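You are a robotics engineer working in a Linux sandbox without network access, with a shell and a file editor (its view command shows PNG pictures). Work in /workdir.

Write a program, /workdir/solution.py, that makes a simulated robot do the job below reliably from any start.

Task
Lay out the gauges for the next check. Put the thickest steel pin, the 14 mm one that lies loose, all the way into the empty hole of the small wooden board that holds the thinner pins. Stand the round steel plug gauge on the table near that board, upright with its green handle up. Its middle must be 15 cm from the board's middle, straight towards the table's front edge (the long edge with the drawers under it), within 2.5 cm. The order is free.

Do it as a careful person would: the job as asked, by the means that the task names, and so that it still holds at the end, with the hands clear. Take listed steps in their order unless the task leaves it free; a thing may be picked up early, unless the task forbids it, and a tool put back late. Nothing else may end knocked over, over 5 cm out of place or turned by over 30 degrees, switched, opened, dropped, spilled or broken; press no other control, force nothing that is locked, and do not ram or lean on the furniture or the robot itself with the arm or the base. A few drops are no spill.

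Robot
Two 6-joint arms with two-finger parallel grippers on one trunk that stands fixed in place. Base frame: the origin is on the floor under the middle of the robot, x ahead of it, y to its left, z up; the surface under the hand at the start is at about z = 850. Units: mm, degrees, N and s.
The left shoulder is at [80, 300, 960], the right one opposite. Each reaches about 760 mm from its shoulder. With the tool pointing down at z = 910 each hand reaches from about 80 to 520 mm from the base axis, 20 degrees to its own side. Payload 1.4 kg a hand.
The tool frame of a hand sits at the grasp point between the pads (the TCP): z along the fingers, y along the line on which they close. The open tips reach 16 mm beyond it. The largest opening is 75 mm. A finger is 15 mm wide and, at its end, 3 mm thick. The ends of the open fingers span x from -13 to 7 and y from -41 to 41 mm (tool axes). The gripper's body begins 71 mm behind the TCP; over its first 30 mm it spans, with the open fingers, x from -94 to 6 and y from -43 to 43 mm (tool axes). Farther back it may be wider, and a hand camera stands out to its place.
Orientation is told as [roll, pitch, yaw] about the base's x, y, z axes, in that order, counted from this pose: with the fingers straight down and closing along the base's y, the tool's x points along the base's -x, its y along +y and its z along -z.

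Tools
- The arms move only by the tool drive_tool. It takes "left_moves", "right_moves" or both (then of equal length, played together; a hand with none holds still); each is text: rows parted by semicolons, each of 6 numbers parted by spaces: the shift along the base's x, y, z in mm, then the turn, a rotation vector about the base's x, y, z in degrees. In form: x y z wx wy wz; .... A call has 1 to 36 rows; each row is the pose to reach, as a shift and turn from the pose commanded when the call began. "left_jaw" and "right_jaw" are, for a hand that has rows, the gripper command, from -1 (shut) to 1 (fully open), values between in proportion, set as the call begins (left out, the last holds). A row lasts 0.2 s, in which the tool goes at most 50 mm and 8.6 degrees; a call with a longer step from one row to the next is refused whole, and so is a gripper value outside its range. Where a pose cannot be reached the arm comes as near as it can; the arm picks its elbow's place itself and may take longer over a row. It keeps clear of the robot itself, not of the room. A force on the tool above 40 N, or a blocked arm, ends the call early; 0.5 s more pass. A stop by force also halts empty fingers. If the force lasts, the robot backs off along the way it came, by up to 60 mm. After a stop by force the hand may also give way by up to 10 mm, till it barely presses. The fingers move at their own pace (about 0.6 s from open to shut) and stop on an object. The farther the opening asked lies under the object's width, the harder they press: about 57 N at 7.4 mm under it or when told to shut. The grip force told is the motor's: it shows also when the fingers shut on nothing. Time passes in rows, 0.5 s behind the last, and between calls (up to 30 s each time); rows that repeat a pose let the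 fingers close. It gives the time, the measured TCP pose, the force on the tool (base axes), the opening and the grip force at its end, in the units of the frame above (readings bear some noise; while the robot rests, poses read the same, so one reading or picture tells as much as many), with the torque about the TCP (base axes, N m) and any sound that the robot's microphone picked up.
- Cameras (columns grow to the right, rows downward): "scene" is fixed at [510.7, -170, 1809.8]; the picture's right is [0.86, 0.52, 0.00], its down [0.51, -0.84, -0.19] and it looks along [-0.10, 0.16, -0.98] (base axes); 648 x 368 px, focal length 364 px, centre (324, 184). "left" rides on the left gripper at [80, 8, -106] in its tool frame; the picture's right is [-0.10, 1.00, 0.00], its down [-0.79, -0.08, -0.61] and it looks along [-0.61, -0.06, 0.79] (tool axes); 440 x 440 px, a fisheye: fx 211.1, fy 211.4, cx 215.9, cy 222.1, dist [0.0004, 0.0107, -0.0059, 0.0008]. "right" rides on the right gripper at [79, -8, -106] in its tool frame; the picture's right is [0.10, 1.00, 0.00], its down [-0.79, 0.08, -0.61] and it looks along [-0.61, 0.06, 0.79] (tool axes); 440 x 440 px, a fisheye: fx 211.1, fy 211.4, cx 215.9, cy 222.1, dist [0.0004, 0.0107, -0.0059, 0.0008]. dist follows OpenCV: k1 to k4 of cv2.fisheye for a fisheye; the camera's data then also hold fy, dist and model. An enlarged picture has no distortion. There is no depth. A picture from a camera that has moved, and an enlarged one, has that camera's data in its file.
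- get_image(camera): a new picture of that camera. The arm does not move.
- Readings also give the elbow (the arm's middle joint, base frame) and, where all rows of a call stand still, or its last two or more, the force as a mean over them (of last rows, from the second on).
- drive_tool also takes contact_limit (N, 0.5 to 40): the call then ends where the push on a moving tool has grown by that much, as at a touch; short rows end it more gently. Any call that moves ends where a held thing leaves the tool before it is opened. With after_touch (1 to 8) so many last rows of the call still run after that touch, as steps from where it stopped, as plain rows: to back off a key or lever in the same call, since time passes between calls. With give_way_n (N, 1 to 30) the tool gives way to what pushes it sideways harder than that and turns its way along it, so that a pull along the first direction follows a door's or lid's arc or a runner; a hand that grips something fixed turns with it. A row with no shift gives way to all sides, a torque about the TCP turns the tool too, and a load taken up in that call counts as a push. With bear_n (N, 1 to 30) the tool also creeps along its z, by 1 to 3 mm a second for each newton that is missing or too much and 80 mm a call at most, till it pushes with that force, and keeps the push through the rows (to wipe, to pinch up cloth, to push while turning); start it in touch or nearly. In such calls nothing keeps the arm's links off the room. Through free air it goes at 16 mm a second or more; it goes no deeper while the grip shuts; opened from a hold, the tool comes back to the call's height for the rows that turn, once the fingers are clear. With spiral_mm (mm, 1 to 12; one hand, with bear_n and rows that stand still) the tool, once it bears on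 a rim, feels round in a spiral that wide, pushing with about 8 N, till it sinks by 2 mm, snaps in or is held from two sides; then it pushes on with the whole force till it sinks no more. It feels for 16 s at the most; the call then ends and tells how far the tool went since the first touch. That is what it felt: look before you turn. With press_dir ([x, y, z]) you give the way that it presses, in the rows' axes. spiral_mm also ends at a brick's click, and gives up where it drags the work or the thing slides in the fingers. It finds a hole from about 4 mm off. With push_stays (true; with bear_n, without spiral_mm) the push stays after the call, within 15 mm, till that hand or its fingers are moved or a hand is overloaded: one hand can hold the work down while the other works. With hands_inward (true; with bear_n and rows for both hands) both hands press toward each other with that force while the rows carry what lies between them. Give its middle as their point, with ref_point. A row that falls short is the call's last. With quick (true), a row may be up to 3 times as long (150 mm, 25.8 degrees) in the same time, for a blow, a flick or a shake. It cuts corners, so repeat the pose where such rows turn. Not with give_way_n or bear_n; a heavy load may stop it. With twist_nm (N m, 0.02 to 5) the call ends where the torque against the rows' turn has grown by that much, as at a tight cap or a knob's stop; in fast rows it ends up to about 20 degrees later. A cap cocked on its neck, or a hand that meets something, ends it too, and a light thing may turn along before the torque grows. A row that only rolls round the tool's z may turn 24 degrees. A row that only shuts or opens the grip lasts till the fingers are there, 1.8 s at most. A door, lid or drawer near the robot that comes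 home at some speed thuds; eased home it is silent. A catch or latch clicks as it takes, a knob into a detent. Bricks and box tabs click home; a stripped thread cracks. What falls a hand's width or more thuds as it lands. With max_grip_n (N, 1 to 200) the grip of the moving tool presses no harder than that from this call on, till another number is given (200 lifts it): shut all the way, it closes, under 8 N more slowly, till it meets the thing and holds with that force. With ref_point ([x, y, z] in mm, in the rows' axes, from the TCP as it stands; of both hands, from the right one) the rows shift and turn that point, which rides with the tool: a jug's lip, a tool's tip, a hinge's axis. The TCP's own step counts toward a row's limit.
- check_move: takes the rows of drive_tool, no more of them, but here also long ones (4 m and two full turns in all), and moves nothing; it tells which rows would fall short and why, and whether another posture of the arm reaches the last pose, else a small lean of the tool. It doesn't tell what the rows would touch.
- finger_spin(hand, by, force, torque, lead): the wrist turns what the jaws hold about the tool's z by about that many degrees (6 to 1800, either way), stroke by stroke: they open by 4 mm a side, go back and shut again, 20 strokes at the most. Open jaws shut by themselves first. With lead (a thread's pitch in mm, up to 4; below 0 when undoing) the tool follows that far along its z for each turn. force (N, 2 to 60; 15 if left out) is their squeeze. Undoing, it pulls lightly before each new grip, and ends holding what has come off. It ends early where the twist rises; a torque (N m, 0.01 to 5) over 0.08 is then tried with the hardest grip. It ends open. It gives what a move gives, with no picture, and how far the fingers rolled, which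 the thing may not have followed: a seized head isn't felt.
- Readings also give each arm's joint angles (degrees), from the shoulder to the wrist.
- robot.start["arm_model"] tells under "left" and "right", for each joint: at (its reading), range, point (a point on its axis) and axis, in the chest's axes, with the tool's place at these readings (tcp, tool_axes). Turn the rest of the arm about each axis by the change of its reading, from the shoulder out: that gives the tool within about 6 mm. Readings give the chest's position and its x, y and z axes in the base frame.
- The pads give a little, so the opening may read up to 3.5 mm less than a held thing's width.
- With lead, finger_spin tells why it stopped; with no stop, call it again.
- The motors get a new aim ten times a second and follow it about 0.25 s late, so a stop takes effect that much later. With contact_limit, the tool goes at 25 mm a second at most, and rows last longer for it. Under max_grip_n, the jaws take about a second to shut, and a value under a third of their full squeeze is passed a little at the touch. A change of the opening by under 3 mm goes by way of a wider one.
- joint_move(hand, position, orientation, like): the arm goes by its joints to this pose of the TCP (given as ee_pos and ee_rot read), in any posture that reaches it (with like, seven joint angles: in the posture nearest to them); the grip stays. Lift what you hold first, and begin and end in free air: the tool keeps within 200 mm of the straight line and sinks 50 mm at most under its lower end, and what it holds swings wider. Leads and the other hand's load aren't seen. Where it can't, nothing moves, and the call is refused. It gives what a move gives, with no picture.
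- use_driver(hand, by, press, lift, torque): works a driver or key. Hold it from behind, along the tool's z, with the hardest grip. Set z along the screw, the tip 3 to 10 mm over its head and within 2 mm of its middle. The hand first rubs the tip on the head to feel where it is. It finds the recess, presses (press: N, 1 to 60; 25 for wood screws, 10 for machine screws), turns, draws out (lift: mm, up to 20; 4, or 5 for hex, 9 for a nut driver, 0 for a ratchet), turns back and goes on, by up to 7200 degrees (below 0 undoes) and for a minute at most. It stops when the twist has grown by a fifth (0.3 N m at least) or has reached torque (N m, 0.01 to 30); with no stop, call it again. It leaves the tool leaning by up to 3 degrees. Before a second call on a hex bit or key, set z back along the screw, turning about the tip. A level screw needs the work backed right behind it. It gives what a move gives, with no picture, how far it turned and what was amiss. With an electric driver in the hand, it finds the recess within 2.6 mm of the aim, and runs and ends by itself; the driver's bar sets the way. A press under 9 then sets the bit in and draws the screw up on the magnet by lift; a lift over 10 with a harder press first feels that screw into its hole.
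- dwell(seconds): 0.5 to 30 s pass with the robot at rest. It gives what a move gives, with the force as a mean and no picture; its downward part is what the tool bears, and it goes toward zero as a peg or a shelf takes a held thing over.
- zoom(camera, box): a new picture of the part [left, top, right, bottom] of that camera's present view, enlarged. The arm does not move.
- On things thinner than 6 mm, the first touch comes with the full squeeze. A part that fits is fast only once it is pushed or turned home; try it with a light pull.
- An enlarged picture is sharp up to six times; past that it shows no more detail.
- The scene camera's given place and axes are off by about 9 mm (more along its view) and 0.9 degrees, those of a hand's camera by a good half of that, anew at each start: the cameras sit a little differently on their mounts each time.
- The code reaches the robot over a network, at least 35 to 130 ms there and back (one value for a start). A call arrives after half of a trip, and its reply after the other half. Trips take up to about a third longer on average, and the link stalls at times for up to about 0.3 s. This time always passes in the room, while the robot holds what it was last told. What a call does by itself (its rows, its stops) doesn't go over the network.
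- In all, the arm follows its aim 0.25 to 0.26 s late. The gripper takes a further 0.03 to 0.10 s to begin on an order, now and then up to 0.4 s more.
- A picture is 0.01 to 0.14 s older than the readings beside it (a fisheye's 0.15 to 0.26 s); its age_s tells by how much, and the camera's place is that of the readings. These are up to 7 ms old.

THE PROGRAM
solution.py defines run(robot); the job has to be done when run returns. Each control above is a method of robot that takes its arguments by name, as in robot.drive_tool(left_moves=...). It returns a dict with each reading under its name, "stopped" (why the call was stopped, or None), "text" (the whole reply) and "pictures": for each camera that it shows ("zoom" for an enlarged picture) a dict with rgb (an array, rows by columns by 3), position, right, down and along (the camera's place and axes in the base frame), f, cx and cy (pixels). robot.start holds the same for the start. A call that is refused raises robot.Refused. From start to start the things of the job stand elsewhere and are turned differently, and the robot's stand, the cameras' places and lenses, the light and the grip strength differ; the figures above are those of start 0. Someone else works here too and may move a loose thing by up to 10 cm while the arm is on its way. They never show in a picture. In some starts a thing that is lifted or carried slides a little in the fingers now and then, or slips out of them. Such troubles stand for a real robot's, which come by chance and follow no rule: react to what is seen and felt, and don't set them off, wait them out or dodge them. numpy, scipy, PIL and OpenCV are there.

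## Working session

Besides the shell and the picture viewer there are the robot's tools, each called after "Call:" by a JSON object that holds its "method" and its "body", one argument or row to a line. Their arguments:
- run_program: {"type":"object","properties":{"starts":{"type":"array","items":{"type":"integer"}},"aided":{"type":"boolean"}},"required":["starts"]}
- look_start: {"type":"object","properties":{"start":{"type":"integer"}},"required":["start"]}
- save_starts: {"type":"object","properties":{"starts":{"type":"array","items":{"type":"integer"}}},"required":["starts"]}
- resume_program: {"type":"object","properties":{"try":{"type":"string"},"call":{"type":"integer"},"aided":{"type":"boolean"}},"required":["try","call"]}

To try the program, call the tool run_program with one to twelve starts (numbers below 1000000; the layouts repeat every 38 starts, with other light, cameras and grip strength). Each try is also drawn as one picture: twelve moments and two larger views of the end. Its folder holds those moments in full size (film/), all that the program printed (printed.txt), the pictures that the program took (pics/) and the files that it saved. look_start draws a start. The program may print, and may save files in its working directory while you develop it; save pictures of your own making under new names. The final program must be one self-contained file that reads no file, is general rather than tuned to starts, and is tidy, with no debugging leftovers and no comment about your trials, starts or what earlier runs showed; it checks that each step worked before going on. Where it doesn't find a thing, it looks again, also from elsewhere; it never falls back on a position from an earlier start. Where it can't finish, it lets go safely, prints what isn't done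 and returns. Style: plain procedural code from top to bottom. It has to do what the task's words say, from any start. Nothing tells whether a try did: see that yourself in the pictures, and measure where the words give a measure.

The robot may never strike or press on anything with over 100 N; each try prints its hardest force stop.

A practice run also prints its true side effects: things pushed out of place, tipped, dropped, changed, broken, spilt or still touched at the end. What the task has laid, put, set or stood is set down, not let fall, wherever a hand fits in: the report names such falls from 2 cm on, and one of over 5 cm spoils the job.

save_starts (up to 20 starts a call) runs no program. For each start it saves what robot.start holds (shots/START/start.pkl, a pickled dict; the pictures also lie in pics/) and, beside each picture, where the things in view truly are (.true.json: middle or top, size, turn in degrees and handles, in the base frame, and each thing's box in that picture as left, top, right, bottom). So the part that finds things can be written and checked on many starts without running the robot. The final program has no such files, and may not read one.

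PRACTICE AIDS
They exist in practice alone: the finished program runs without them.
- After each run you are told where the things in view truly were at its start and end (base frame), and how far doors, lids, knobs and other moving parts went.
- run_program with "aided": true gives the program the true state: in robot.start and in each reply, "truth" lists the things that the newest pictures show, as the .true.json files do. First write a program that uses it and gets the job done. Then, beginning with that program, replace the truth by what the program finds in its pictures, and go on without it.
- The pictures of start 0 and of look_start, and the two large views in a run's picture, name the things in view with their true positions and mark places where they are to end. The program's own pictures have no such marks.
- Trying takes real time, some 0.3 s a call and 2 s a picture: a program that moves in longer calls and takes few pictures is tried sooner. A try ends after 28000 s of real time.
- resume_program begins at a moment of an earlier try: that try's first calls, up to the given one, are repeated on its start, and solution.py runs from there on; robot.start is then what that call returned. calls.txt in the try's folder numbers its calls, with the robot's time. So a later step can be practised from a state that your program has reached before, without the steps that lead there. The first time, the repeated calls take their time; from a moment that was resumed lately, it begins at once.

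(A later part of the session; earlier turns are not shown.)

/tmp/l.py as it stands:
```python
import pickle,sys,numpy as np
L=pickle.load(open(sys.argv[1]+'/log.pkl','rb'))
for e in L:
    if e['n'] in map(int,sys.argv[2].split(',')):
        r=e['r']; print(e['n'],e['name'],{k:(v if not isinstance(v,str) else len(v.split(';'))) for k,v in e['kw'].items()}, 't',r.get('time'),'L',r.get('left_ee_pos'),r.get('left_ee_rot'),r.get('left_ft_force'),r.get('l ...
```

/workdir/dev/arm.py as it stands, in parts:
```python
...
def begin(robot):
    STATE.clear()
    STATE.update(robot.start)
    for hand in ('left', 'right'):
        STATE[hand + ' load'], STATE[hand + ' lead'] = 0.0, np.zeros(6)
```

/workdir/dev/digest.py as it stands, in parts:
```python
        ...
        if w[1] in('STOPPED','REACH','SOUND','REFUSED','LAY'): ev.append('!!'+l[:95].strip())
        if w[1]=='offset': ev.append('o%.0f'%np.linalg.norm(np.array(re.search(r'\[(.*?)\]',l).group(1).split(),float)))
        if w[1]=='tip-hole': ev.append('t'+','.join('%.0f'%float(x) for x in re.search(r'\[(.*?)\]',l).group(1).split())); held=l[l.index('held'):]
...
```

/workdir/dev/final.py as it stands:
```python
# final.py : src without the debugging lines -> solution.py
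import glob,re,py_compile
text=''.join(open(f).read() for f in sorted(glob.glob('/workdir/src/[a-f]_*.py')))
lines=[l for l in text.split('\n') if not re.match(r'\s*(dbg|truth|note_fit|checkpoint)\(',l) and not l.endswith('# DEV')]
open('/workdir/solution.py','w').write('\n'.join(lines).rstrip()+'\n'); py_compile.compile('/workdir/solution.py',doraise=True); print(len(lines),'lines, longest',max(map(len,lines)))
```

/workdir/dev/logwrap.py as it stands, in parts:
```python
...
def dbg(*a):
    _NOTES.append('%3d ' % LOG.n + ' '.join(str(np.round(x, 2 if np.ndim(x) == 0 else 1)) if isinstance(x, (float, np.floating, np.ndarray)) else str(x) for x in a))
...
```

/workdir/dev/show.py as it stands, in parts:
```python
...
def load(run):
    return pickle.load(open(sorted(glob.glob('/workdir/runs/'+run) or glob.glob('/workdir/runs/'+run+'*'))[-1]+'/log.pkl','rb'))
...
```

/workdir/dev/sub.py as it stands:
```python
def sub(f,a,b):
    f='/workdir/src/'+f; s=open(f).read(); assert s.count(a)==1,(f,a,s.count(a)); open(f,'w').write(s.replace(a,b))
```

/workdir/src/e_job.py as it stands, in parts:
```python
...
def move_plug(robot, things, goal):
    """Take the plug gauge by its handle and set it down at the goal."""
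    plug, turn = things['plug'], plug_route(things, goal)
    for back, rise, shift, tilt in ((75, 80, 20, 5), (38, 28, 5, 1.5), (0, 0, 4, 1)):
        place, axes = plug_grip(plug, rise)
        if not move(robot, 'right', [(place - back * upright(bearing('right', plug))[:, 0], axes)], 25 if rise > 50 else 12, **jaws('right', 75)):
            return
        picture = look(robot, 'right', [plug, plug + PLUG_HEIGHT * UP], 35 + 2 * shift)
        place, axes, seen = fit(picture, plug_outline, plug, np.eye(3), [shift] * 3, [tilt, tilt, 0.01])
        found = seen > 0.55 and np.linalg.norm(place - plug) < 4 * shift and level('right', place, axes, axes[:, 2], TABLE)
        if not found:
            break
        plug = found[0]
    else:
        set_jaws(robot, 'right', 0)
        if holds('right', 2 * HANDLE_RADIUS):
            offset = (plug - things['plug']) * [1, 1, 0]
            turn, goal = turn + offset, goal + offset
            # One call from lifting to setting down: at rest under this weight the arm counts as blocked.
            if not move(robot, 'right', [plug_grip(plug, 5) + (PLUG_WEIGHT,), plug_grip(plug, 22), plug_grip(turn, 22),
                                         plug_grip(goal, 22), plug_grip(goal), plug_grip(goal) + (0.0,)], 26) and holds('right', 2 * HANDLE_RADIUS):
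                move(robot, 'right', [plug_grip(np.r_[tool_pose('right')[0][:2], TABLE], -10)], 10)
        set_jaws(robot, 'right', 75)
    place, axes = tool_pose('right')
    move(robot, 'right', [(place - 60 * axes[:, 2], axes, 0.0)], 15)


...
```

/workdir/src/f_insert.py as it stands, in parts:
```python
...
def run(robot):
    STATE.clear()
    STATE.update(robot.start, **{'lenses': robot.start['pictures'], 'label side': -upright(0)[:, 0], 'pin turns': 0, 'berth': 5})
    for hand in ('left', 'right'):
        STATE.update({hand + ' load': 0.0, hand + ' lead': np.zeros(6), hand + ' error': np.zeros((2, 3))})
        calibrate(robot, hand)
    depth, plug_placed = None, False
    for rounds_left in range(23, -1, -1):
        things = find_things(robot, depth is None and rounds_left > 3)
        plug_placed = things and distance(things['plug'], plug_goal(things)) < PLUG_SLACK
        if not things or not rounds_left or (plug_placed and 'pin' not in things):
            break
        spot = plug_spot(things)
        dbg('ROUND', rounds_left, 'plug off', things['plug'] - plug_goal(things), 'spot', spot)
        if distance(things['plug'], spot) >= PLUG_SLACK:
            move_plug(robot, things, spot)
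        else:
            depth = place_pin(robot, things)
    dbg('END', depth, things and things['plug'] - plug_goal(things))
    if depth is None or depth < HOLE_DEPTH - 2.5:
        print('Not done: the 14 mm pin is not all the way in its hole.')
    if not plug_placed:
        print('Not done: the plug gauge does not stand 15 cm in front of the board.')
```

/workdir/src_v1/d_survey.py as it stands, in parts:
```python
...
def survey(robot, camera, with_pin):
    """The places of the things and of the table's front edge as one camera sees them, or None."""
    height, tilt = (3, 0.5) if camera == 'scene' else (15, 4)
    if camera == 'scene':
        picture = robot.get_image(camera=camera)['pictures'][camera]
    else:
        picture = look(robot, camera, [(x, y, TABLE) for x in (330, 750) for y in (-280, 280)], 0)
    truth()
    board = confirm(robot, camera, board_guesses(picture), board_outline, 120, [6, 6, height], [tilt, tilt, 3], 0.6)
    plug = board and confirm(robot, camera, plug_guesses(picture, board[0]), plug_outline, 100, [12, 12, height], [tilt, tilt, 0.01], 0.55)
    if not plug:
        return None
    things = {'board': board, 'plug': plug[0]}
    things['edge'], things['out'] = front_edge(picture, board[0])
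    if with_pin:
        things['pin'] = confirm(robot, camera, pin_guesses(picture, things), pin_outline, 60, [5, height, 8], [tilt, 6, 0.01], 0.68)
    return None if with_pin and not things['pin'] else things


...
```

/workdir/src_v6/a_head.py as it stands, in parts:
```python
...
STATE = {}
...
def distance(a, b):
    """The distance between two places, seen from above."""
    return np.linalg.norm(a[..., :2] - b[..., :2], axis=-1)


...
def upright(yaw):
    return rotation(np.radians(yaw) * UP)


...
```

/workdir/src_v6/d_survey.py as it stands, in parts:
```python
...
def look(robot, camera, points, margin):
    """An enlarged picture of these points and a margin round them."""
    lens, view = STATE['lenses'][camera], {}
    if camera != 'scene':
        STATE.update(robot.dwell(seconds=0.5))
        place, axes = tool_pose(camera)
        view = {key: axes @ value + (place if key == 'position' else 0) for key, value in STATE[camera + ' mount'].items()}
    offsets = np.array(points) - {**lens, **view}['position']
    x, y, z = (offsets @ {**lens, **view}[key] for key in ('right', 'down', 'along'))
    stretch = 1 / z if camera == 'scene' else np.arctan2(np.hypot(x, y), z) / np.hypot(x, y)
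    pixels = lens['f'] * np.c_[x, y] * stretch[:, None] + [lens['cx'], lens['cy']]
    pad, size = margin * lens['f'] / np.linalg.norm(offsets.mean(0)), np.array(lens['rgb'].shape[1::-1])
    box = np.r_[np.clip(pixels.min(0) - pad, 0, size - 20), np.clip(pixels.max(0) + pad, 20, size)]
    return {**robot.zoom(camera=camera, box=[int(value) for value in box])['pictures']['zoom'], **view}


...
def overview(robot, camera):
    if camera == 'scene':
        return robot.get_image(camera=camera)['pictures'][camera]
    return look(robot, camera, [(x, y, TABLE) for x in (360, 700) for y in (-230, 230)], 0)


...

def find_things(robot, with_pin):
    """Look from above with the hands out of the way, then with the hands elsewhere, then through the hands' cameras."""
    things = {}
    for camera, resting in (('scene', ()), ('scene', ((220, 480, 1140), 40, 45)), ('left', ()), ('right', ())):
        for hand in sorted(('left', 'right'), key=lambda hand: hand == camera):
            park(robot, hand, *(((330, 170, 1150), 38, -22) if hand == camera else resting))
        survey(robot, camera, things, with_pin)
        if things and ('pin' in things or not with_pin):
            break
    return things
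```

```bash
cd /workdir; python3 dev/digest.py "035*"
```

```text
== 035_start3001 calibra: 90-95 confirm:board_and_hole 86-98 confirm:plug 85-91 confirm:pin 98-99 move_pl:plug 70-80 pick_pi:pin_and_label 10-83 hand_ov:pin_top 59-76 see_pin:pin 72-72 see_boa:board_and_hole 88-91 see_pin:pin_and_label 65-73 see_pin:pin_top 65-85 see_boa:board 83-83
    L-0.0 R11[ 47 -216  0] L0.01 R30[-0 1 0] grip('left',(1,-1,8,0)) L0.02 R43[-0 1 0] grip('left',(1,-1,22,0)) o51 o24 o4 o1 Ldown 0.03 t-29,-2,85 t2,-1,13 t4,0,-0 t-4,1,-3 t-7,1,-16 t-6,-0,-23 t-1,-0,-22 END 22.08 [3.2 1.7 0.8] held [18.4 -0.4 15. ] TILT 0
== 035_start3004 calibra: 87-89 confirm:board_and_hole 91-99 confirm:plug 87-88 confirm:pin 97-97 move_pl:plug 73-81 pick_pi:pin_and_label 76-86 hand_ov:pin_top 67-88 see_pin:pin 70-70 see_boa:board_and_hole 88-90 see_pin:pin_and_label 76-77 see_pin:pin_top 69-84 see_boa:board 77-77
    L0.0 R11[ 107 -238  1] L0.01 R30[-0 7 0] grip('left',(1,-1,8,0)) o53 o28 o2 Ldown 0.03 t-46,1,87 t5,-2,17 t5,0,-0 t-4,2,-3 t-8,2,-17 t-6,3,-23 t-2,0,-22 END 22.11 [2.5 9.7 0.7] held [11.   0.5 15.5] TILT 0
== 035_start3008 calibra: 89-93 confirm:board_and_hole 81-90 confirm:plug 4-65 confirm:pin 85-85 move_pl:plug 77-83 pick_pi:pin_and_label 76-81 hand_ov:pin_top 72-81 see_pin:pin 70-70 see_boa:board_and_hole 84-90 see_pin:pin_and_label 65-68 see_pin:pin_top 72-80 see_boa:board 82-82
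    L-0.01 R12[ -4 -101  1] L0.02 R32[-2 -1 1] grip('left',(1,-1,8,0)) o55 o24 o1 Ldown 0.02 t-53,15,74 t3,1,10 t5,-1,-1 t-3,2,-3 t-7,1,-19 t-4,0,-23 t-2,-0,-22 END 22.24 [-0.3 -0.2  1.9] held [16.8 -0.4 13.2] TILT 0
== 035_start3013 calibra: 89-94 confirm:board_and_hole 22-84 confirm:plug 80-94 confirm:pin 79-80 move_pl:plug 76-88 pick_pi:pin_and_label 70-83 hand_ov:pin_top 75-86 see_pin:pin 86-86 see_boa:board_and_hole 87-90 see_pin:pin_and_label 77-77 see_pin:pin_top 77-90 see_boa:board 83-83
    L0.01 R11[ 22 -245  -2] L0.01 R30[-77  -2 -2] L0.0 R49[-5 2 -1] grip('left',(1,-1,8,0)) o53 o26 o3 o2 Ldown 0.02 t-46,-0,83 t4,-1,13 t5,1,-1 t-2,1,-2 t-5,1,-13 t-6,2,-24 t-2,0,-22 END 22.22 [-2.8  4.9 -1.9] held [17.  -0.2 14.8] TILT 0
== 035_start3017 calibra: 91-94 confirm:board_and_hole 84-99 confirm:plug 86-87 confirm:pin 94-99 move_pl:plug 23-81 pick_pi:pin_and_label 76-82 hand_ov:pin_top 69-81 see_pin:pin 74-74 see_boa:board_and_hole 85-86 see_pin:pin_and_label 70-71 see_pin:pin_top 68-78 see_boa:board 77-77
    L0.0 R11[ 74 -276  -2] L0.01 R24[ 153 -250  -2 ] L0.0 R43[-1 0 -1] grip('left',(1,-1,8,0)) o52 o26 o2 Ldown 0.02 t-49,-9,78 t0,-2,12 t5,-1,-1 t-4,-1,-4 t-6,1,-15 t-5,1,-23 t-1,-0,-22 END 22.16 [ 2.1 -0.  -1.3] held [21.  -0.3 15.9] TILT 0
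== 035_start3022 calibra: 91-94 confirm:board_and_hole 82-95 confirm:plug 76-79 confirm:pin 90-90 move_pl:plug 77-83 pick_pi:pin_and_label 74-83 hand_ov:pin_top 74-83 see_pin:pin 76-76 see_boa:board_and_hole 79-83 see_pin:pin_and_label 64-69 see_pin:pin_top 62-85 see_boa:board 79-79
    L-0.01 R11[ -34 -177  2] L-0.02 R30[-1  3 2] grip('left',(1,-1,8,0)) o49 o22 o3 o3 o1 Ldown 0.02 t-35,-4,84 t2,-0,13 t4,-2,-1 t-4,-1,-4 t-7,-1,-13 t-6,-1,-23 t-1,-0,-22 END 22.31 [2.6 4.1 2.3] held [20.2 -0.3 14.4] TILT 0
== 035_start3026 calibra: 94-97 confirm:board_and_hole 78-92 confirm:plug 87-88 confirm:pin 99-99 move_pl:plug 65-81 pick_pi:pin_and_label 74-80 hand_ov:pin_top 68-84 see_pin:pin 84-84 see_boa:board_and_hole 83-89 see_pin:pin_and_label 51-62 see_pin:pin_top 62-78 see_boa:board 72-72
    L0.0 R11[ -4 -128  -0] L0.03 R30[ 0 -2 -0] grip('left',(1,-1,8,0)) o54 o25 o2 Ldown 0.03 t-58,7,76 t4,-0,13 t4,2,-0 t-4,3,-4 t-7,1,-15 t-7,2,-23 t-2,-0,-22 END 21.92 [ 4.8 -1.1 -0.5] held [16.1  0.3 12.7] TILT 0
== 035_start3031 calibra: 90-94 confirm:board_and_hole 89-97 confirm:plug 9-79 confirm:pin 92-92 move_pl:plug 75-85 pick_pi:pin_and_label 74-80 hand_ov:pin_top 64-80 see_pin:pin 83-83 see_boa:board_and_hole 83-93 see_pin:pin_and_label 63-72 see_pin:pin_top 64-83 see_boa:board 80-80
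    L0.0 R12[ 16 -302  1] L0.03 R31[-0 1 1] grip('left',(1,-1,8,0)) o53 o28 o2 Ldown 0.02 t-67,3,84 t3,-2,13 t3,0,-1 t-4,1,-4 t-6,1,-12 t-7,1,-23 t-1,-0,-22 END 22.01 [3.1 3.5 1.6] held [20.3  0.2 13.3] TILT 0
```

```bash
cd /workdir; cat > dev/t49.py <<'E'
import glob,pickle,numpy as np
np.set_printoptions(precision=0,suppress=True,linewidth=200); V=[];W=[]
for d in sorted(glob.glob('/workdir/runs/02[6-9]*')+glob.glob('/workdir/runs/03*')):
    try: F=pickle.load(open(d+'/fits.pkl','rb'))
    except Exception: continue
    out=[]
    for i,f in enumerate(F):
        if f['caller'] in('move_plug','pick_pin') and f['shift'][0]>15 and f['seen']>0.55:
            last=f
            for g in F[i+1:i+3]:
                if g['caller']==f['caller'] and g['shift'][0]<15: last=g
            out.append((f['caller'][5:],(last['best'][0]-f['guess'][0])[:2]))
    pl=[o for k,o in out if k=='plug']; pi=[o for k,o in out if k=='pin']
    if pl and pi and d[14:17] in('034','035','033','031'): print(d[14:],' '.join('%s%s'%(k[:2],o) for k,o in out[:6]))
    if pl: V.append(np.linalg.norm(np.median(pl,0)))
    if pl and pi: W.append(np.linalg.norm(np.median(pl,0)-np.median(pi,0)))
print(np.sort(V)); print(np.sort(W))
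E
python3 dev/t49.py
```

```text
031_start2003 pl[-9.  6.] pl[-9.  6.] pi[-8.  5.] pi[-8.  5.]
031_start2011 pl[-4. 16.] pi[-8.  3.]
031_start2022 pl[2. 6.] pi[ 1. -0.]
031_start2029 pl[-10.  -7.] pl[ -1. -11.] pi[-3. -5.]
031_start2035 pl[-13. -24.] pl[-14. -22.] pi[-16. -17.]
031_start2047 pl[16.  2.] pi[21. -6.] pi[22. -3.]
033_start2060 pl[ -9. -17.] pi[ -7. -16.] pi[ -9. -21.] pi[ -5. -17.]
033_start2071 pl[4. 8.] pi[ 5. -2.] pl[6. 7.] pl[5. 8.] pl[5. 7.] pi[3. 2.]
034_start11 pl[ -7. -13.] pi[-10. -16.]
034_start2060 pl[-25.  37.] pl[ -1. -17.] pl[ -3. -16.] pi[ -7. -16.] pi[ -7. -15.] pi[ -6. -15.]
034_start2063 pl[9. 6.] pi[6. 7.]
034_start2071 pl[1. 6.] pi[ 5. -4.] pi[ 6. -5.]
034_start3 pl[26.  8.] pi[26. 14.]
035_start3001 pl[-11.  -2.] pi[-20.   6.] pi[-10.  -1.]
035_start3004 pl[10.  6.] pi[4. 0.]
035_start3008 pl[ 15. -15.] pi[ 17. -21.]
035_start3013 pl[-72.  -4.] pl[6. 4.] pi[1. 3.]
035_start3017 pl[ 7. 17.] pl[ 7. 13.] pi[ 8. 13.]
035_start3022 pl[ 0. -2.] pi[-9. -4.]
035_start3026 pl[17. -4.] pi[18. -4.]
035_start3031 pl[25.  6.] pi[22.  2.]
[ 2.  3.  3.  6.  6.  7.  7.  8.  8.  9.  9. 11. 11. 11. 11. 12. 15. 15. 15. 16. 16. 16. 17. 17. 18. 19. 22. 22. 24. 24. 26. 27. 27. 28. 28. 30. 30. 32. 33. 33. 33. 33. 36. 37.]
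[ 1.  1.  1.  2.  2.  4.  4.  4.  5.  5.  5.  6.  6.  6.  6.  6.  7.  7.  7.  7.  8.  8.  9.  9.  9. 10. 10. 10. 10. 11. 11. 12. 13. 14. 16. 21. 21. 21. 34. 37. 44. 71.]
```

```bash
cd /workdir/dev; cat > /tmp/e.py <<'E'
from sub import sub
sub('d_survey.py',"""    lens, view = STATE['lenses'][camera], {}
    if camera != 'scene':
""","""    lens = STATE['lenses'][camera]
    if camera == 'scene':
        view = {'position': lens['position'] + STATE['scene shift']}
    else:
""")
sub('d_survey.py',"""        return robot.get_image(camera=camera)['pictures'][camera]
""","""        picture = robot.get_image(camera=camera)['pictures'][camera]
        return {**picture, 'position': picture['position'] + STATE['scene shift']}
""")
sub('d_survey.py',"""def find_things(robot, with_pin):""",'''def stayed(surveyed, seen):
    """Whether a thing that a hand sees is still where the survey found it.

    A difference that is small or has shown before is the scene camera's own error, and is taken out of later surveys.
    """
    shift = STATE['scene shift'] + (seen - surveyed) * [1, 1, 0]
    known = any(distance(shift, earlier) < 15 for earlier in STATE['differences'])
    STATE['differences'].append(shift)
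    dbg('STAYED', known, shift)
    if known:
        STATE['scene shift'] = shift
    return known


def find_things(robot, with_pin):''')
sub('e_job.py',"""        if not found:
            break
        plug = found[0]
""","""        if not found or (rise > 50 and not stayed(plug, found[0])):
            break
        plug = found[0]
""")
sub('e_job.py',"""        if not found:
            return None
        pin, axes = found[0]""","""        if not found or (rise > 50 and not stayed(pin, found[0])):
            return None
        pin, axes = found[0]""")
sub('f_insert.py',"""    STATE.update(robot.start, **{'lenses': robot.start['pictures'], 'label side': -upright(0)[:, 0], 'pin turns': 0, 'berth': 5})
""","""    STATE.update(robot.start)
    STATE.update({'lenses': robot.start['pictures'], 'scene shift': np.zeros(3), 'differences': [np.zeros(3)],
                  'label side': -upright(0)[:, 0], 'pin turns': 0, 'berth': 5})
""")
sub('f_insert.py',"range(23, -1, -1)","range(29, -1, -1)")
E
PYTHONPATH=. python3 /tmp/e.py; sed -i "s/        if w\[1\]=='offset'/        if w[1]=='STAYED': ev.append('S'+w[2][0]+re.sub(r'\\\\.\\\\d*','',l[l.index('['):]).replace('  ',' '))\n&/" digest.py; grep -n STAYED digest.py; cd ..; python3 - <<'E'
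import pickle,glob
s=pickle.load(open(sorted(glob.glob('shots/*/start.pkl'))[0],'rb')); print(type(s['pictures']['scene']['position']))
E
cat dev/x5.py dev/x7.py; dev/build.sh
```

```text
15:        if w[1]=='STAYED': ev.append('S'+w[2][0]+re.sub(r'\.\d*','',l[l.index('['):]).replace('  ',' '))
<class 'numpy.ndarray'>

def experiment(robot):
    g = globals(); real_move = move; done = []
    stage = int(abs(robot.start['left_ee_pos'][0]) * 10 + abs(robot.start['right_ee_pos'][2]) * 10) % 4
    def drop(hand):
        dbg('LAY', 'DROP', stage, tool_pose(hand)[0]); done.append(1); set_jaws(robot, hand, 30); set_jaws(robot, hand, 0)
    def mv(robot, hand, *a, **k):
        r = real_move(robot, hand, *a, **k); caller = _sys._getframe(1).f_code.co_name
        if not done and holds(hand, 14):
            if (stage, hand, caller) in ((0, 'left', 'hand_over'), (1, 'right', 'insert_pin'), (2, 'right', 'hover')): drop(hand)
        if not done and stage == 3 and hand == 'left' and caller == 'park' and holds('right', 14): drop('right')
        return r
    g.update(move=mv)
    _main(robot)
_main = run

def experiment(robot):
    g = globals(); real_move = move; done = []; rnd = np.random.default_rng(int(abs(robot.start['left_ee_pos'][0]) * 10))
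    def mv(robot, hand, path, *a, **k):
        if len(done) < 3 and hand == 'left' and len(path) == 5 and _sys._getframe(1).f_code.co_name == 'hand_over':
            done.append(1); leg = rnd.integers(1, 3); part = rnd.uniform(0.4, 1); (p, A), (q, B) = path[leg:leg + 2]
            if real_move(robot, hand, path[:leg + 1] + [(p + part * (q - p), rotation(part * turn_between(A, B)) @ A)], *a, **k):
                dbg('LAY', 'DROP', leg + part, tool_pose(hand)[0]); set_jaws(robot, hand, 30); set_jaws(robot, hand, 0)
            return False
        return real_move(robot, hand, path, *a, **k)
    g.update(move=mv)
    _main(robot)
_main = run
1130 solution.py
```

Call:
{"method": "run_program", "body": {
  "starts": [3013,3,2035,2060,4005,4010],
  "aided": true
}}

```text
start 3013: the program ran to its end; ended at 172 s after 109 calls; force stops 0; side effects: none; picture: runs/036_start3013/film.png
truly, at the start (base frame, mm): pin gauge middle [385.0, 100.0, 857.0], turned -90.0 degrees; 14 mm hole top [580.0, -84.0, 858.0], turned -90.0 degrees; plug gauge middle [447.0, -268.0, 912.0], turned -97.0 degrees; loading table top [640.0, 221.0, 850.0], turned -90.0 degrees; right table drawer middle [432.0, -110.0, 726.0], slid to 0.0 (shut 0.0, open 320.0); tool holder rack middle [435.0, -555.0, 881.0], turned 0.0 degrees; left table drawer middle [432.0, 540.0, 726.0], slid to 0.0 (shut 0.0, open 320.0); tool holder middle [470.0, -555.0, 945.0], turned -90.0 degrees; pin gauge middle [580.0, 44.0, 893.0], turned -90.0 degrees; pin gauge middle [580.0, 12.0, 893.0], turned -90.0 degrees; tool holder middle [540.0, -555.0, 949.0], turned -90.0 degrees; pin gauge middle [580.0, -52.0, 893.0], turned -90.0 degrees; pin gauge middle [580.0, -20.0,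 893.0], turned -90.0 degrees; pin gauge block middle [580.0, -20.0, 865.0], turned -90.0 degrees; parts tray middle [687.0, 575.0, 867.0], turned -90.0 degrees
truly, at the end (base frame, mm): pin gauge middle [576.0, -86.0, 893.0], turned -40.0 degrees; 14 mm hole top [575.0, -86.0, 858.0], turned -92.0 degrees; plug gauge middle [424.0, -22.0, 912.0], turned -74.0 degrees; loading table top [640.0, 221.0, 850.0], turned -90.0 degrees; tool holder middle [330.0, -555.0, 937.0], turned -90.0 degrees; tool holder middle [470.0, -555.0, 945.0], turned -90.0 degrees; tool holder rack middle [435.0, -555.0, 881.0], turned 0.0 degrees; tool holder middle [540.0, -555.0, 949.0], turned -90.0 degrees; left table drawer middle [432.0, 540.0, 726.0], slid to 0.0 (shut 0.0, open 320.0)
truly, parts that move: right table drawer slides from 0 (shut) to 320 (open) mm: 0 at the start, 0 to 0 on the way, 0 at the end; left table drawer slides from 0 (shut) to 320 (open) mm: 0 at the start, 0 to 0 on the way, 0 at the end

start 3: the program ran to its end; ended at 230 s after 136 calls; force stops 0; side effects: none; picture: runs/036_start3/film.png
truly, at the start (base frame, mm): pin gauge middle [435.0, 200.0, 857.0], turned -90.0 degrees; 14 mm hole top [630.0, 16.0, 858.0], turned -90.0 degrees; plug gauge middle [540.0, -11.0, 912.0], turned 6.0 degrees; loading table top [690.0, 321.0, 850.0], turned -90.0 degrees; tool holder middle [380.0, -455.0, 937.0], turned -90.0 degrees; tool holder rack middle [485.0, -455.0, 881.0], turned 0.0 degrees; tool holder middle [520.0, -455.0, 945.0], turned -90.0 degrees; tool holder middle [590.0, -455.0, 949.0], turned -90.0 degrees; pin gauge middle [630.0, 144.0, 893.0], turned -90.0 degrees; pin gauge middle [630.0, 112.0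, 893.0], turned -90.0 degrees; pin gauge middle [630.0, 80.0, 893.0], turned -90.0 degrees; pin gauge block middle [630.0, 80.0, 865.0], turned -90.0 degrees; pin gauge middle [630.0, 48.0, 893.0], turned -90.0 degrees; right table drawer middle [482.0, -10.0, 726.0], slid to 0.0 (shut 0.0, open 320.0); left table drawer middle [482.0, 640.0, 726.0], slid to 0.0 (shut 0.0, open 320.0); bronze sleeve middle [825.0, -300.0, 877.0], turned -70.0 degrees
truly, at the end (base frame, mm): pin gauge middle [627.0, 14.0, 893.0], turned 5.0 degrees; 14 mm hole top [626.0, 14.0, 858.0], turned -91.0 degrees; plug gauge middle [476.0, 79.0, 912.0], turned 30.0 degrees; loading table top [690.0, 321.0, 850.0], turned -90.0 degrees; tool holder middle [380.0, -455.0, 937.0], turned -90.0 degrees; tool holder middle [520.0, -455.0, 945.0], turned -90.0 degrees; tool holder rack middle [485.0, -455.0, 881.0], turned 0.0 degrees; tool holder middle [590.0, -455.0, 949.0], turned -90.0 degrees; pin gauge middle [629.0, 142.0, 893.0], turned -91.0 degrees
truly, parts that move: right table drawer slides from 0 (shut) to 320 (open) mm: 0 at the start, 0 to 0 on the way, 0 at the end; left table drawer slides from 0 (shut) to 320 (open) mm: 0 at the start, 0 to 0 on the way, 0 at the end

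start 2035: the program ran to its end; ended at 179 s after 105 calls; force stops 0; side effects: none; picture: runs/036_start2035/film.png
truly, at the start (base frame, mm): pin gauge middle [435.0, 200.0, 857.0], turned -90.0 degrees; 14 mm hole top [630.0, 16.0, 858.0], turned -90.0 degrees; plug gauge middle [557.0, -155.0, 912.0], turned -12.0 degrees; loading table top [690.0, 321.0, 850.0], turned -90.0 degrees; tool holder middle [380.0, -455.0, 937.0], turned -90.0 degrees; tool holder rack middle [485.0, -455.0, 881.0], turned 0.0 degrees; tool holder middle [520.0, -455.0, 945.0], turned -90.0 degrees; tool holder middle [590.0, -455.0, 949.0], turned -90.0 degrees; pin gauge middle [630.0, 144.0, 893.0], turned -90.0 degrees; pin gauge middle [630.0, 112.0, 893.0], turned -90.0 degrees; pin gauge middle [630.0, 80.0, 893.0], turned -90.0 degrees; pin gauge block middle [630.0, 80.0, 865.0], turned -90.0 degrees; right table drawer middle [482.0, -10.0, 726.0], slid to 0.0 (shut 0.0, open 320.0); pin gauge middle [630.0, 48.0, 893.0], turned -90.0 degrees; left table drawer middle [482.0, 640.0, 726.0], slid to 0.0 (shut 0.0, open 320.0); bronze sleeve middle [825.0, -300.0, 877.0], turned -70.0 degrees
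truly, at the end (base frame, mm): pin gauge middle [626.0, 14.0, 893.0], turned -4.0 degrees; 14 mm hole top [626.0, 14.0, 858.0], turned -92.0 degrees; plug gauge middle [477.0, 76.0, 912.0], turned 20.0 degrees; loading table top [690.0, 321.0, 850.0], turned -90.0 degrees; tool holder middle [380.0, -455.0, 937.0], turned -90.0 degrees; tool holder middle [520.0, -455.0, 945.0], turned -90.0 degrees; tool holder rack middle [485.0, -455.0, 881.0], turned 0.0 degrees; tool holder middle [590.0, -455.0, 949.0], turned -90.0 degrees; pin gauge middle [629.0, 142.0, 893.0], turned -92.0 degrees
truly, parts that move: right table drawer slides from 0 (shut) to 320 (open) mm: 0 at the start, 0 to 0 on the way, 0 at the end; left table drawer slides from 0 (shut) to 320 (open) mm: 0 at the start, 0 to 0 on the way, 0 at the end

start 2060: the program ran to its end; ended at 191 s after 117 calls; force stops 0; side effects: none; picture: runs/036_start2060/film.png
truly, at the start (base frame, mm): pin gauge middle [435.0, 150.0, 857.0], turned -90.0 degrees; 14 mm hole top [630.0, -34.0, 858.0], turned -90.0 degrees; plug gauge middle [483.0, -191.0, 912.0], turned -81.0 degrees; loading table top [690.0, 271.0, 850.0], turned -90.0 degrees; tool holder middle [380.0, -505.0, 937.0], turned -90.0 degrees; tool holder rack middle [485.0, -505.0, 881.0], turned 0.0 degrees; tool holder middle [520.0, -505.0, 945.0], turned -90.0 degrees; tool holder middle [590.0, -505.0, 949.0], turned -90.0 degrees; right table drawer middle [482.0, -60.0, 726.0], slid to 0.0 (shut 0.0, open 320.0); pin gauge middle [630.0, 94.0, 893.0], turned -90.0 degrees; pin gauge middle [630.0, 62.0, 893.0], turned -90.0 degrees; left table drawer middle [482.0, 590.0, 726.0], slid to 0.0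 (shut 0.0, open 320.0); pin gauge middle [630.0, 30.0, 893.0], turned -90.0 degrees; pin gauge block middle [630.0, 30.0, 865.0], turned -90.0 degrees; pin gauge middle [630.0, -2.0, 893.0], turned -90.0 degrees; bronze sleeve middle [825.0, -350.0, 877.0], turned -70.0 degrees
truly, at the end (base frame, mm): pin gauge middle [625.0, -37.0, 893.0], turned -7.0 degrees; 14 mm hole top [625.0, -37.0, 858.0], turned -92.0 degrees; plug gauge middle [477.0, 33.0, 912.0], turned -60.0 degrees; loading table top [690.0, 271.0, 850.0], turned -90.0 degrees; tool holder middle [380.0, -505.0, 937.0], turned -90.0 degrees; tool holder middle [520.0, -505.0, 945.0], turned -90.0 degrees; tool holder rack middle [485.0, -505.0, 881.0], turned 0.0 degrees; tool holder middle [590.0, -505.0, 949.0], turned -90.0 degrees
truly, parts that move: right table drawer slides from 0 (shut) to 320 (open) mm: 0 at the start, 0 to 0 on the way, 0 at the end; left table drawer slides from 0 (shut) to 320 (open) mm: 0 at the start, 0 to 0 on the way, 0 at the end

start 4005: the program ran to its end; ended at 275 s after 176 calls; force stops 0; side effects: none; picture: runs/036_start4005/film.png
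truly, at the start (base frame, mm): pin gauge middle [435.0, 150.0, 857.0], turned -90.0 degrees; 14 mm hole top [630.0, -34.0, 858.0], turned -90.0 degrees; plug gauge middle [553.0, -247.0, 912.0], turned -66.0 degrees; loading table top [690.0, 271.0, 850.0], turned -90.0 degrees; tool holder middle [380.0, -505.0, 937.0], turned -90.0 degrees; tool holder rack middle [485.0, -505.0, 881.0], turned 0.0 degrees; tool holder middle [520.0, -505.0, 945.0], turned -90.0 degrees; tool holder middle [590.0, -505.0, 949.0], turned -90.0 degrees; right table drawer middle [482.0, -60.0, 726.0], slid to 0.0 (shut 0.0, open 320.0); pin gauge middle [630.0, 94.0, 893.0], turned -90.0 degrees; pin gauge middle [630.0, 62.0, 893.0], turned -90.0 degrees; left table drawer middle [482.0, 590.0, 726.0], slid to 0.0 (shut 0.0, open 320.0); pin gauge middle [630.0, 30.0, 893.0], turned -90.0 degrees; pin gauge block middle [630.0, 30.0, 865.0], turned -90.0 degrees; pin gauge middle [630.0, -2.0, 893.0], turned -90.0 degrees; bronze sleeve middle [825.0, -350.0, 877.0], turned -70.0 degrees
truly, at the end (base frame, mm): pin gauge middle [625.0, -34.0, 893.0], turned -19.0 degrees; 14 mm hole top [625.0, -34.0, 858.0], turned -92.0 degrees; plug gauge middle [482.0, 31.0, 912.0], turned -28.0 degrees; loading table top [690.0, 271.0, 850.0], turned -90.0 degrees; tool holder middle [380.0, -505.0, 937.0], turned -90.0 degrees; tool holder middle [520.0, -505.0, 945.0], turned -90.0 degrees; tool holder rack middle [485.0, -505.0, 881.0], turned 0.0 degrees; tool holder middle [590.0, -505.0, 949.0], turned -90.0 degrees
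truly, parts that move: right table drawer slides from 0 (shut) to 320 (open) mm: 0 at the start, 0 to 0 on the way, 0 at the end; left table drawer slides from 0 (shut) to 320 (open) mm: 0 at the start, 0 to 0 on the way, 0 at the end

start 4010: the program ran to its end; ended at 155 s after 92 calls; force stops 0; side effects: none; picture: runs/036_start4010/film.png
truly, at the start (base frame, mm): pin gauge middle [385.0, 100.0, 857.0], turned -90.0 degrees; 14 mm hole top [580.0, -84.0, 858.0], turned -90.0 degrees; plug gauge middle [404.0, -199.0, 912.0], turned 47.0 degrees; loading table top [640.0, 221.0, 850.0], turned -90.0 degrees; right table drawer middle [432.0, -110.0, 726.0], slid to 0.0 (shut 0.0, open 320.0); tool holder rack middle [435.0, -555.0, 881.0], turned 0.0 degrees; tool holder middle [470.0, -555.0, 945.0], turned -90.0 degrees; left table drawer middle [432.0, 540.0, 726.0], slid to 0.0 (shut 0.0, open 320.0); tool holder middle [540.0, -555.0, 949.0], turned -90.0 degrees; pin gauge middle [580.0, -52.0, 893.0], turned -90.0 degrees; pin gauge middle [580.0, 44.0, 893.0], turned -90.0 degrees; pin gauge middle [580.0, -20.0, 893.0], turned -90.0 degrees; pin gauge block middle [580.0, -20.0, 865.0], turned -90.0 degrees; pin gauge middle [580.0, 12.0, 893.0], turned -90.0 degrees; bronze sleeve middle [780.0, -310.0, 877.0], turned -90.0 degrees; bronze sleeve middle [775.0, -400.0, 877.0], turned -70.0 degrees
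truly, at the end (base frame, mm): pin gauge middle [577.0, -86.0, 893.0], turned -25.0 degrees; 14 mm hole top [577.0, -86.0, 858.0], turned -91.0 degrees; plug gauge middle [429.0, -17.0, 912.0], turned 69.0 degrees; loading table top [640.0, 221.0, 850.0], turned -90.0 degrees; tool holder middle [330.0, -555.0, 937.0], turned -90.0 degrees; tool holder middle [470.0, -555.0, 945.0], turned -90.0 degrees; tool holder rack middle [435.0, -555.0, 881.0], turned 0.0 degrees; tool holder middle [540.0, -555.0, 949.0], turned -90.0 degrees; left table drawer middle [432.0, 540.0, 726.0], slid to 0.0 (shut 0.0, open 320.0)
truly, parts that move: right table drawer slides from 0 (shut) to 320 (open) mm: 0 at the start, 0 to 0 on the way, 0 at the end; left table drawer slides from 0 (shut) to 320 (open) mm: 0 at the start, 0 to 0 on the way, 0 at the end
```

```bash
cd /workdir; python3 dev/digest.py "036*" | grep -v "^==" 
```

```text
    L0.06 R11[ 60 -89 -0] SF[13 15 0 ] L-0.02 R21[ 60 -89 -0] ST[17 15 0 ] L0.06 R34[ 85 -186  1] ST[18 16 0 ] L0.07 R53[-4 -1 -1] grip('left',(1,-1,8,0)) ST[22 15 0 ] !!67 STOPPED stopped in row 11 (left hand): the held thing left the tool; the commanded pose is L-0.01 R74[-4 -2 -1] grip('left',(1,-1,15,0)) ST[26 12 0 ] o50 o26 o1 Ldown 0.02 t-37,5,81 t1,2,12 t4,-2,-0 t-3,0,-3 t-6,0,-15 t-5,-1,-22 t-0,-0,-22 END 22.32 [-2.   1.4 -1.8] held [17.3 -0.6 16.5] TILT 0
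    L-0.0 R12[ 77 -232  -2] SF[-12 -22  0 ] L0.0 R23[ 77 -232  -2] ST[-12 -22  0 ] L0.02 R42[-1 -4 -1] grip('left',(1,-1,8,0)) ST[-17 -17  0 ] o56 o28 o1 Ldown 0.02 t-45,-1,84 t2,-4,13 t4,4,-1 t-4,2,-4 t-6,3,-13 t-6,2,-23 t-2,-0,-22 END 22.18 [ 0.9 -1.9 -1.3] held [19.3 -0.4 13.7] TILT 0
    L-0.01 R11[  4 -220  -2] ST[ -7 -12  0 ] !!22 STOPPED stopped in row 14 (right hand): the held thing left the tool; the commanded pose is L-0.01 R30[  3 -215  -2] ST[ -7 -12  0 ] L-0.0 R49[-3 2 -1 ] grip('left',(1,-1,8,0)) ST[ -3 -16  0 ] o52 o29 o4 o3 o2 Ldown 0.03 t-39,2,81 t3,0,14 t5,0,-1 t-4,1,-4 t-9,0,-15 t-7,0,-23 t-2,-0,-22 END 21.97 [-0.2  6.5 -1. ] held [19.  -0.5 17.7] TILT 0
    L0.0 R11[ 22 -245  -2] L0.0 R21[ -2 -155  -2] ST[ 2 -0  0 ] L0.01 R40[-3 -2 -2] grip('left',(1,-1,8,0)) ST[ 2 -4 0 ] o55 o27 o4 o6 o2 Ldown 0.02 t-46,0,78 t2,-2,15 t4,2,-1 t-4,0,-3 t-6,1,-13 t-6,1,-24 t-2,0,-22 END 22.21 [-0.7  0.4 -2.1] held [20.6 -0.  13.4] TILT 0
    L-0.0 R11[ 69 -279  2 ] SF[20 10 0 ] L0.0 R21[ 69 -279  2] ST[22 10 0 ] !!32 STOPPED stopped in row 17 (right hand): the held thing left the tool; the commanded pose is L0.0 R40[ 54 -207  2 ] L0.01 R50[ 48 -290   1] ST[22 9 0 ] !!61 STOPPED stopped in row 15 (right hand): the held thing left the tool; the commanded pose is L-0.01 R69[ 44 -280  1] ST[22 9 0 ] L-0.01 R89[1 1 2] grip('left',(1,-1,8,0)) ST[18 1 0 ] L-0.0 R110[1 1 2] grip('left',(1,-1,8,0)) ST[19 1  0 ] o48 o26 o3 o2 Ldown 0.03 t-44,-8,88 t4,2,14 t5,-0,-0 t-3,-0,-4 t-7,1,-15 t-6,2,-23 t-4,-0,-22 END 22.16 [4.6 1.3 2.6] held [ 8.7 -0.3 12.1] TILT 0
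    L-0.0 R11[ -28 -180  3] ST[10 6 0 ] L-0.0 R30[-3 4 2] grip('left',(1,-1,8,0)) ST[10 2 0 ] o46 o26 o1 Ldown 0.02 t-44,4,87 t4,1,14 t5,-1,-0 t-4,0,-3 t-7,-0,-14 t-5,0,-23 t-2,-0,-22 END 22.05 [-1.2  7.1  2.4] held [20.6 -0.4 12.2] TILT 0
```

```bash
cd /workdir; awk '$1>=89 && $1<=110' runs/036_start4005/notes.txt | cut -c1-190; python3 /tmp/l.py runs/036_start4005 97,100,101,102,103,121,122,123; python3 dev/t41.py | tail -8
```

```text
 89 LABEL -0.01 [-1.  0. -0.]
 89 SURVEY scene board [634.27  32.09 883.12] plug [485.47  35.98 852.68] edge [336.    32.09 850.  ] out [-1.    0.01 -0.  ] pin [440.47 156.41 858.56]
 89 ROUND 24 plug off [1.2 1.9 2.7] spot [485.5  36.  852.7]
 89 grip ('left', (1, -1, 8, 0))
 90 move left [ 407.   177.3 1038.1] miss [-0.3 -0.6  1.5] [ 0.2  1.2 -0.1]
 91 move left [463.1 156.1 948.1] miss [-0.9  0.4  1.8] [ 0.3 -0.  -0.1]
 93 fit pin_and_label [437.7 147.3 856.9] d [ 9.2 -1.7  2.7] [0.7 2.5 0. ] seen 0.85
 93 level left [0.  0.  0.1] [ 0.7 -0.3  0. ]
 93 STAYED True [18.7  1.4  0. ]
 94 move left [459.1 148.8 894.5] miss [0.7 0.5 1.3] [ 0.4 -0.3  0.3]
 96 fit pin_and_label [436.8 148.3 858. ] d [-0.   1.  -0.4] [ 0.2 -0.   0. ] seen 0.8
 96 level left [ 0.   0.  -0.8] [ 0.9 -0.3  0. ]
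 97 move left [459.2 149.2 866.5] miss [ 2.5 -0.1  1.3] [-0.1 -0.3 -0.2]
 99 fit pin_and_label [436.8 148.9 856.4] d [-0.3 -0.6 -0.2] [-0.1  0.2 -0. ] seen 0.72
100 move left [459.4 149.6 866. ] miss [ 2.1 -1.   1. ] [-0.2 -0.3 -0.2]
101 jaws left 12.9
102 move left [457.2 151.  899.9] miss [1.7 0.8 0.8] [-0.2 -0.2 -0.3]
103 jaws left 33.8
104 move left [ 300.  370. 1090.] miss [2.1 0.1 1. ] [-0.5 -0.  -0.4]
105 TRUE pin [434.0, 152.0, 857.0] yaw -90.0 tilt 90; plug [482.0, 31.0, 912.0] yaw -28.0 tilt 0
106 fit board_and_hole [630.2  23.9 883.1] d [-1.7 -1.3  3.1] [0.1 0.  0.5] seen 0.94
107 fit plug [481.4  27.7 852.7] d [-1.6  0.   2.7] [0.1 0.3 0. ] seen 0.7
108 fit plug [738.9 513.7 849.9] d [-2.8 -2.9 -0.1] [-0. -0.  0.] seen 0.04
109 fit pin [435.3 149.8 858.7] d [-2.2  1.7  1.3] [-0.1 -0.5 -0. ] seen 0.92
110 LABEL -0.0 [-1.  0. -0.]
110 SURVEY scene board [630.2   23.87 883.09] plug [481.4   27.72 852.7 ] edge [332.    23.87 850.  ] out [-1.    0.01 -0.  ] pin [435.31 149.77 858.68]
110 ROUND 23 plug off [1.2 1.9 2.7] spot [481.4  27.7 852.7]
110 grip ('left', (1, -1, 8, 0))
97 drive_tool {'left_moves': 8} t 144.3 L [456.9, 148.0, 866.6] [0.1, -8.7, 1.8] [-6.2, 2.7, 1.2] 34.2 0.1 None
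100 drive_tool {'left_jaw': -0.4933333333333333, 'left_moves': 4} t 147.3 L [457.5, 149.2, 866.3] [0.2, -8.7, 2.0] [-2.6, 1.2, 2.7] 19.0 0.1 None
101 drive_tool {'left_jaw': -1.0, 'left_moves': 1} t 148.3 L [457.4, 149.6, 866.3] [0.5, -8.8, 2.2] [-2.6, 1.9, 3.3] 12.9 50.1 None
102 drive_tool {'left_moves': 8} t 150.5 L [455.7, 148.8, 900.5] [0.7, -8.6, 2.5] [-0.7, 0.0, -2.2] 0.0 37.0 None
103 drive_tool {'left_jaw': -0.09333333333333338, 'left_moves': 1} t 151.5 L [456.4, 148.7, 901.4] [0.7, -8.8, 2.5] [2.6, -1.0, -1.4] 33.8 0.1 None
121 drive_tool {'left_jaw': -0.4933333333333333, 'left_moves': 4} t 178.8 L [459.9, 151.4, 866.7] [0.2, -8.9, 2.3] [0.5, -0.2, 2.0] 19.0 0.3 None
122 drive_tool {'left_jaw': -1.0, 'left_moves': 1} t 179.7 L [459.9, 151.7, 866.6] [0.2, -8.9, 2.3] [-1.9, 1.3, 2.1] 12.9 50.3 None
123 drive_tool {'left_moves': 9} t 182.1 L [460.7, 152.6, 897.9] [0.4, -8.5, 2.4] [-4.7, 1.2, -4.3] 12.9 49.4 None
033_start2071 plug 3/6 (8,30):ok (15,-30):SLIP (8,-10):SLIP (8,-10):SLIP (15,0):miss6 (8,10):SLIP (8,0):ok
034_start2060 plug 1/3 (8,20):SLIP (8,20):ok (15,20):SLIP (15,0):ok
036_start2060 plug 1/2 (8,0):ok
036_start4005 plug 2/3 (8,0):SLIP (8,0):ok
0 calm 54 / 57 troubled 37 / 46
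10 calm 2 / 2 troubled 2 / 5
20 calm 3 / 3 troubled 1 / 3
30 calm 1 / 2 troubled 1 / 2
```

```bash
cd /workdir; cat > dev/t50.py <<'E'
import glob,pickle,collections
n=collections.Counter(); out=[]
for d in sorted(glob.glob('/workdir/runs/0[23]*')):
    try: L=pickle.load(open(d+'/log.pkl','rb'))
    except Exception: continue
    held={}; prev=None
    for e in L:
        r=e['r']
        if 'time' not in r or 'left_finger_gap' not in r: continue
        for h in('left','right'):
            j=e['kw'].get(h+'_jaw'); gap=r[h+'_finger_gap']
            if j is not None and j>-1: held.pop(h,None)
            elif j==-1 and abs(gap-13)<3 and h not in held: held[h]=(r['time'],[s for s in e['stack'] if s in('pick_pin','hand_over','seat_pin')][:1]); n[h,str(held[h][1])]+=1
            elif h in held and gap<5:
                out.append('%s %s %s %.1f-%.1f z%.0f %s'%(d[14:],h,held[h][1],prev-held[h][0],r['time']-held[h][0],r[h+'_ee_pos'][2],[s for s in e['stack'] if s not in('send','move','call','mv')][:1])); held.pop(h)
        prev=r['time']
print(n); print('\n'.join(out))
E
python3 dev/t50.py
```

```text
Counter({('left', "['pick_pin']"): 164, ('right', "['hand_over']"): 88, ('right', "['pick_pin']"): 4, ('right', "['seat_pin']"): 2})
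021_start20 left ['pick_pin'] 2.3-8.2 z972 ['hand_over']
021_start23 left ['pick_pin'] 0.0-2.5 z904 ['pick_pin']
021_start23 right ['hand_over'] 16.9-18.9 z972 ['lay_pin']
021_start23 right ['pick_pin'] 2.1-3.3 z901 ['lay_pin']
024_start2 left ['pick_pin'] 2.4-4.9 z956 ['hand_over']
024_start4 left ['pick_pin'] 2.2-4.4 z952 ['hand_over']
024_start4 left ['pick_pin'] 2.4-4.7 z953 ['hand_over']
024_start9 left ['pick_pin'] 2.4-5.1 z968 ['hand_over']
024_start9 left ['pick_pin'] 0.0-2.4 z897 ['pick_pin']
027_start7 left ['pick_pin'] 0.0-2.4 z898 ['pick_pin']
028_start0 left ['pick_pin'] 0.0-2.3 z895 ['pick_pin']
028_start0 left ['pick_pin'] 0.0-2.1 z900 ['pick_pin']
029_start20 left ['pick_pin'] 0.0-2.4 z902 ['pick_pin']
029_start20 left ['pick_pin'] 2.4-4.7 z946 ['hand_over']
029_start20 left ['pick_pin'] 2.3-5.0 z947 ['hand_over']
029_start20 left ['pick_pin'] 2.4-8.8 z955 ['hand_over']
029_start20 left ['pick_pin'] 10.2-11.4 z986 ['hand_over']
029_start25 left ['pick_pin'] 2.4-9.0 z958 ['hand_over']
029_start25 left ['pick_pin'] 0.0-2.1 z895 ['pick_pin']
029_start3 left ['pick_pin'] 0.0-2.4 z894 ['pick_pin']
029_start3 left ['pick_pin'] 2.2-5.2 z948 ['hand_over']
029_start3 left ['pick_pin'] 2.0-5.0 z951 ['hand_over']
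029_start3 left ['pick_pin'] 0.0-2.4 z901 ['pick_pin']
031_start2003 left ['pick_pin'] 2.2-4.5 z959 ['hand_over']
031_start2035 left ['pick_pin'] 2.3-8.6 z995 ['hand_over']
032_start20 left ['pick_pin'] 0.0-2.7 z900 ['pick_pin']
032_start2035 left ['pick_pin'] 0.0-2.2 z901 ['pick_pin']
032_start2052 left ['pick_pin'] 2.3-7.0 z902 ['hand_over']
033_start2071 left ['pick_pin'] 2.5-3.6 z906 ['hand_over']
033_start2071 left ['pick_pin'] 0.0-2.6 z906 ['pick_pin']
033_start2071 left ['pick_pin'] 0.0-2.5 z901 ['pick_pin']
033_start2071 left ['pick_pin'] 0.0-2.5 z904 ['pick_pin']
033_start2071 left ['pick_pin'] 0.0-2.5 z900 ['pick_pin']
034_start2060 left ['pick_pin'] 0.0-2.6 z904 ['pick_pin']
034_start2060 left ['pick_pin'] 2.6-5.8 z909 ['hand_over']
034_start2060 left ['pick_pin'] 0.0-3.0 z908 ['pick_pin']
036_start3 left ['pick_pin'] 2.4-5.2 z908 ['hand_over']
036_start4005 left ['pick_pin'] 0.0-2.2 z900 ['pick_pin']
```

```bash
cd /workdir; rm -rf src_v7; cp -r src src_v7; python3 dev/final.py; python3 -m pyflakes solution.py 2>&1 | head; python3 - <<'E'
import ast,re,collections
s=open('/workdir/solution.py').read(); t=ast.parse(s)
names=[n.name for n in t.body if isinstance(n,ast.FunctionDef)]+[x.id for n in t.body if isinstance(n,ast.Assign) for x in ast.walk(n) if isinstance(x,ast.Name) and isinstance(x.ctx,ast.Store)]
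print('unused',[n for n in names if len(re.findall(r'\b'+n+r'\b',s))<2])
for f in t.body:
    if isinstance(f,ast.FunctionDef):
        st={x.id for x in ast.walk(f) if isinstance(x,ast.Name) and isinstance(x.ctx,ast.Store)}|{a.arg for a in f.args.args}; ld={x.id for x in ast.walk(f) if isinstance(x,ast.Name) and isinstance(x.ctx,ast.Load)}
        if st-ld-{'_'}: print(f.name,st-ld-{'_'})
        sh=st&set(names)
        if sh: print('shadows',f.name,sh)
print([i+1 for i,l in enumerate(s.split('\n')) if len(l)>135])
E
grep -n "dbg\|truth\|open(\|pickle\|#" solution.py | cut -c1-170
```

```text
1053 lines, longest 153
python3.13: No module named pyflakes
unused ['run']
level {'shift'}
[186, 420, 433, 463, 497, 498, 525, 526, 580, 697, 712, 791, 873, 940, 978, 1025]
15:WORK_AREA = 380.0  # the radius round the board in which the pin is looked for
17:LABEL = (17.0, 29.0)  # from the pin's middle to the edges of its label
25:MARGINS = np.radians([3, 3, 35, 3, 18, 3])  # kept from the joints' ends; a straight elbow or a folded wrist is hard to steer
26:STIFFNESS = np.array([80.0, 80.0, 80.0, 10.0, 10.0, 10.0])  # N m per radian
28:HOLE_PITCH = 65.0  # degrees between straight down and the fingers that hold the pin upright
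29:FAINT = 1.5  # grey levels per pixel at which an edge begins to count
35:# Geometry
83:# The arms
259:# Outlines, in a thing's own frame and as seen from an eye in that frame
338:# Fitting an outline to a picture
435:    # With the background taken away, stray edges lie inside the thing, so there a nearer, larger outline counts for more.
440:# Finding the things
614:# Keeping clear
671:# The plug gauge
710:            # One call from lifting to setting down: at rest under this weight the arm counts as blocked.
719:# Picking the pin up
769:    # A leaning hand has to follow its lower fingertip down as the fingers close.
818:        # The hand stays behind its aim once it has met the table.
828:# Passing the pin to the right hand
842:    # The hand turns so that the free end points up; the swing is the angle between the two hands' fingers, seen from above.
898:# Putting the pin into the hole
977:        # The leaning pin is drawn back over the hole, swaying, till its low edge drops in; then it is raised upright.
993:# The job
```

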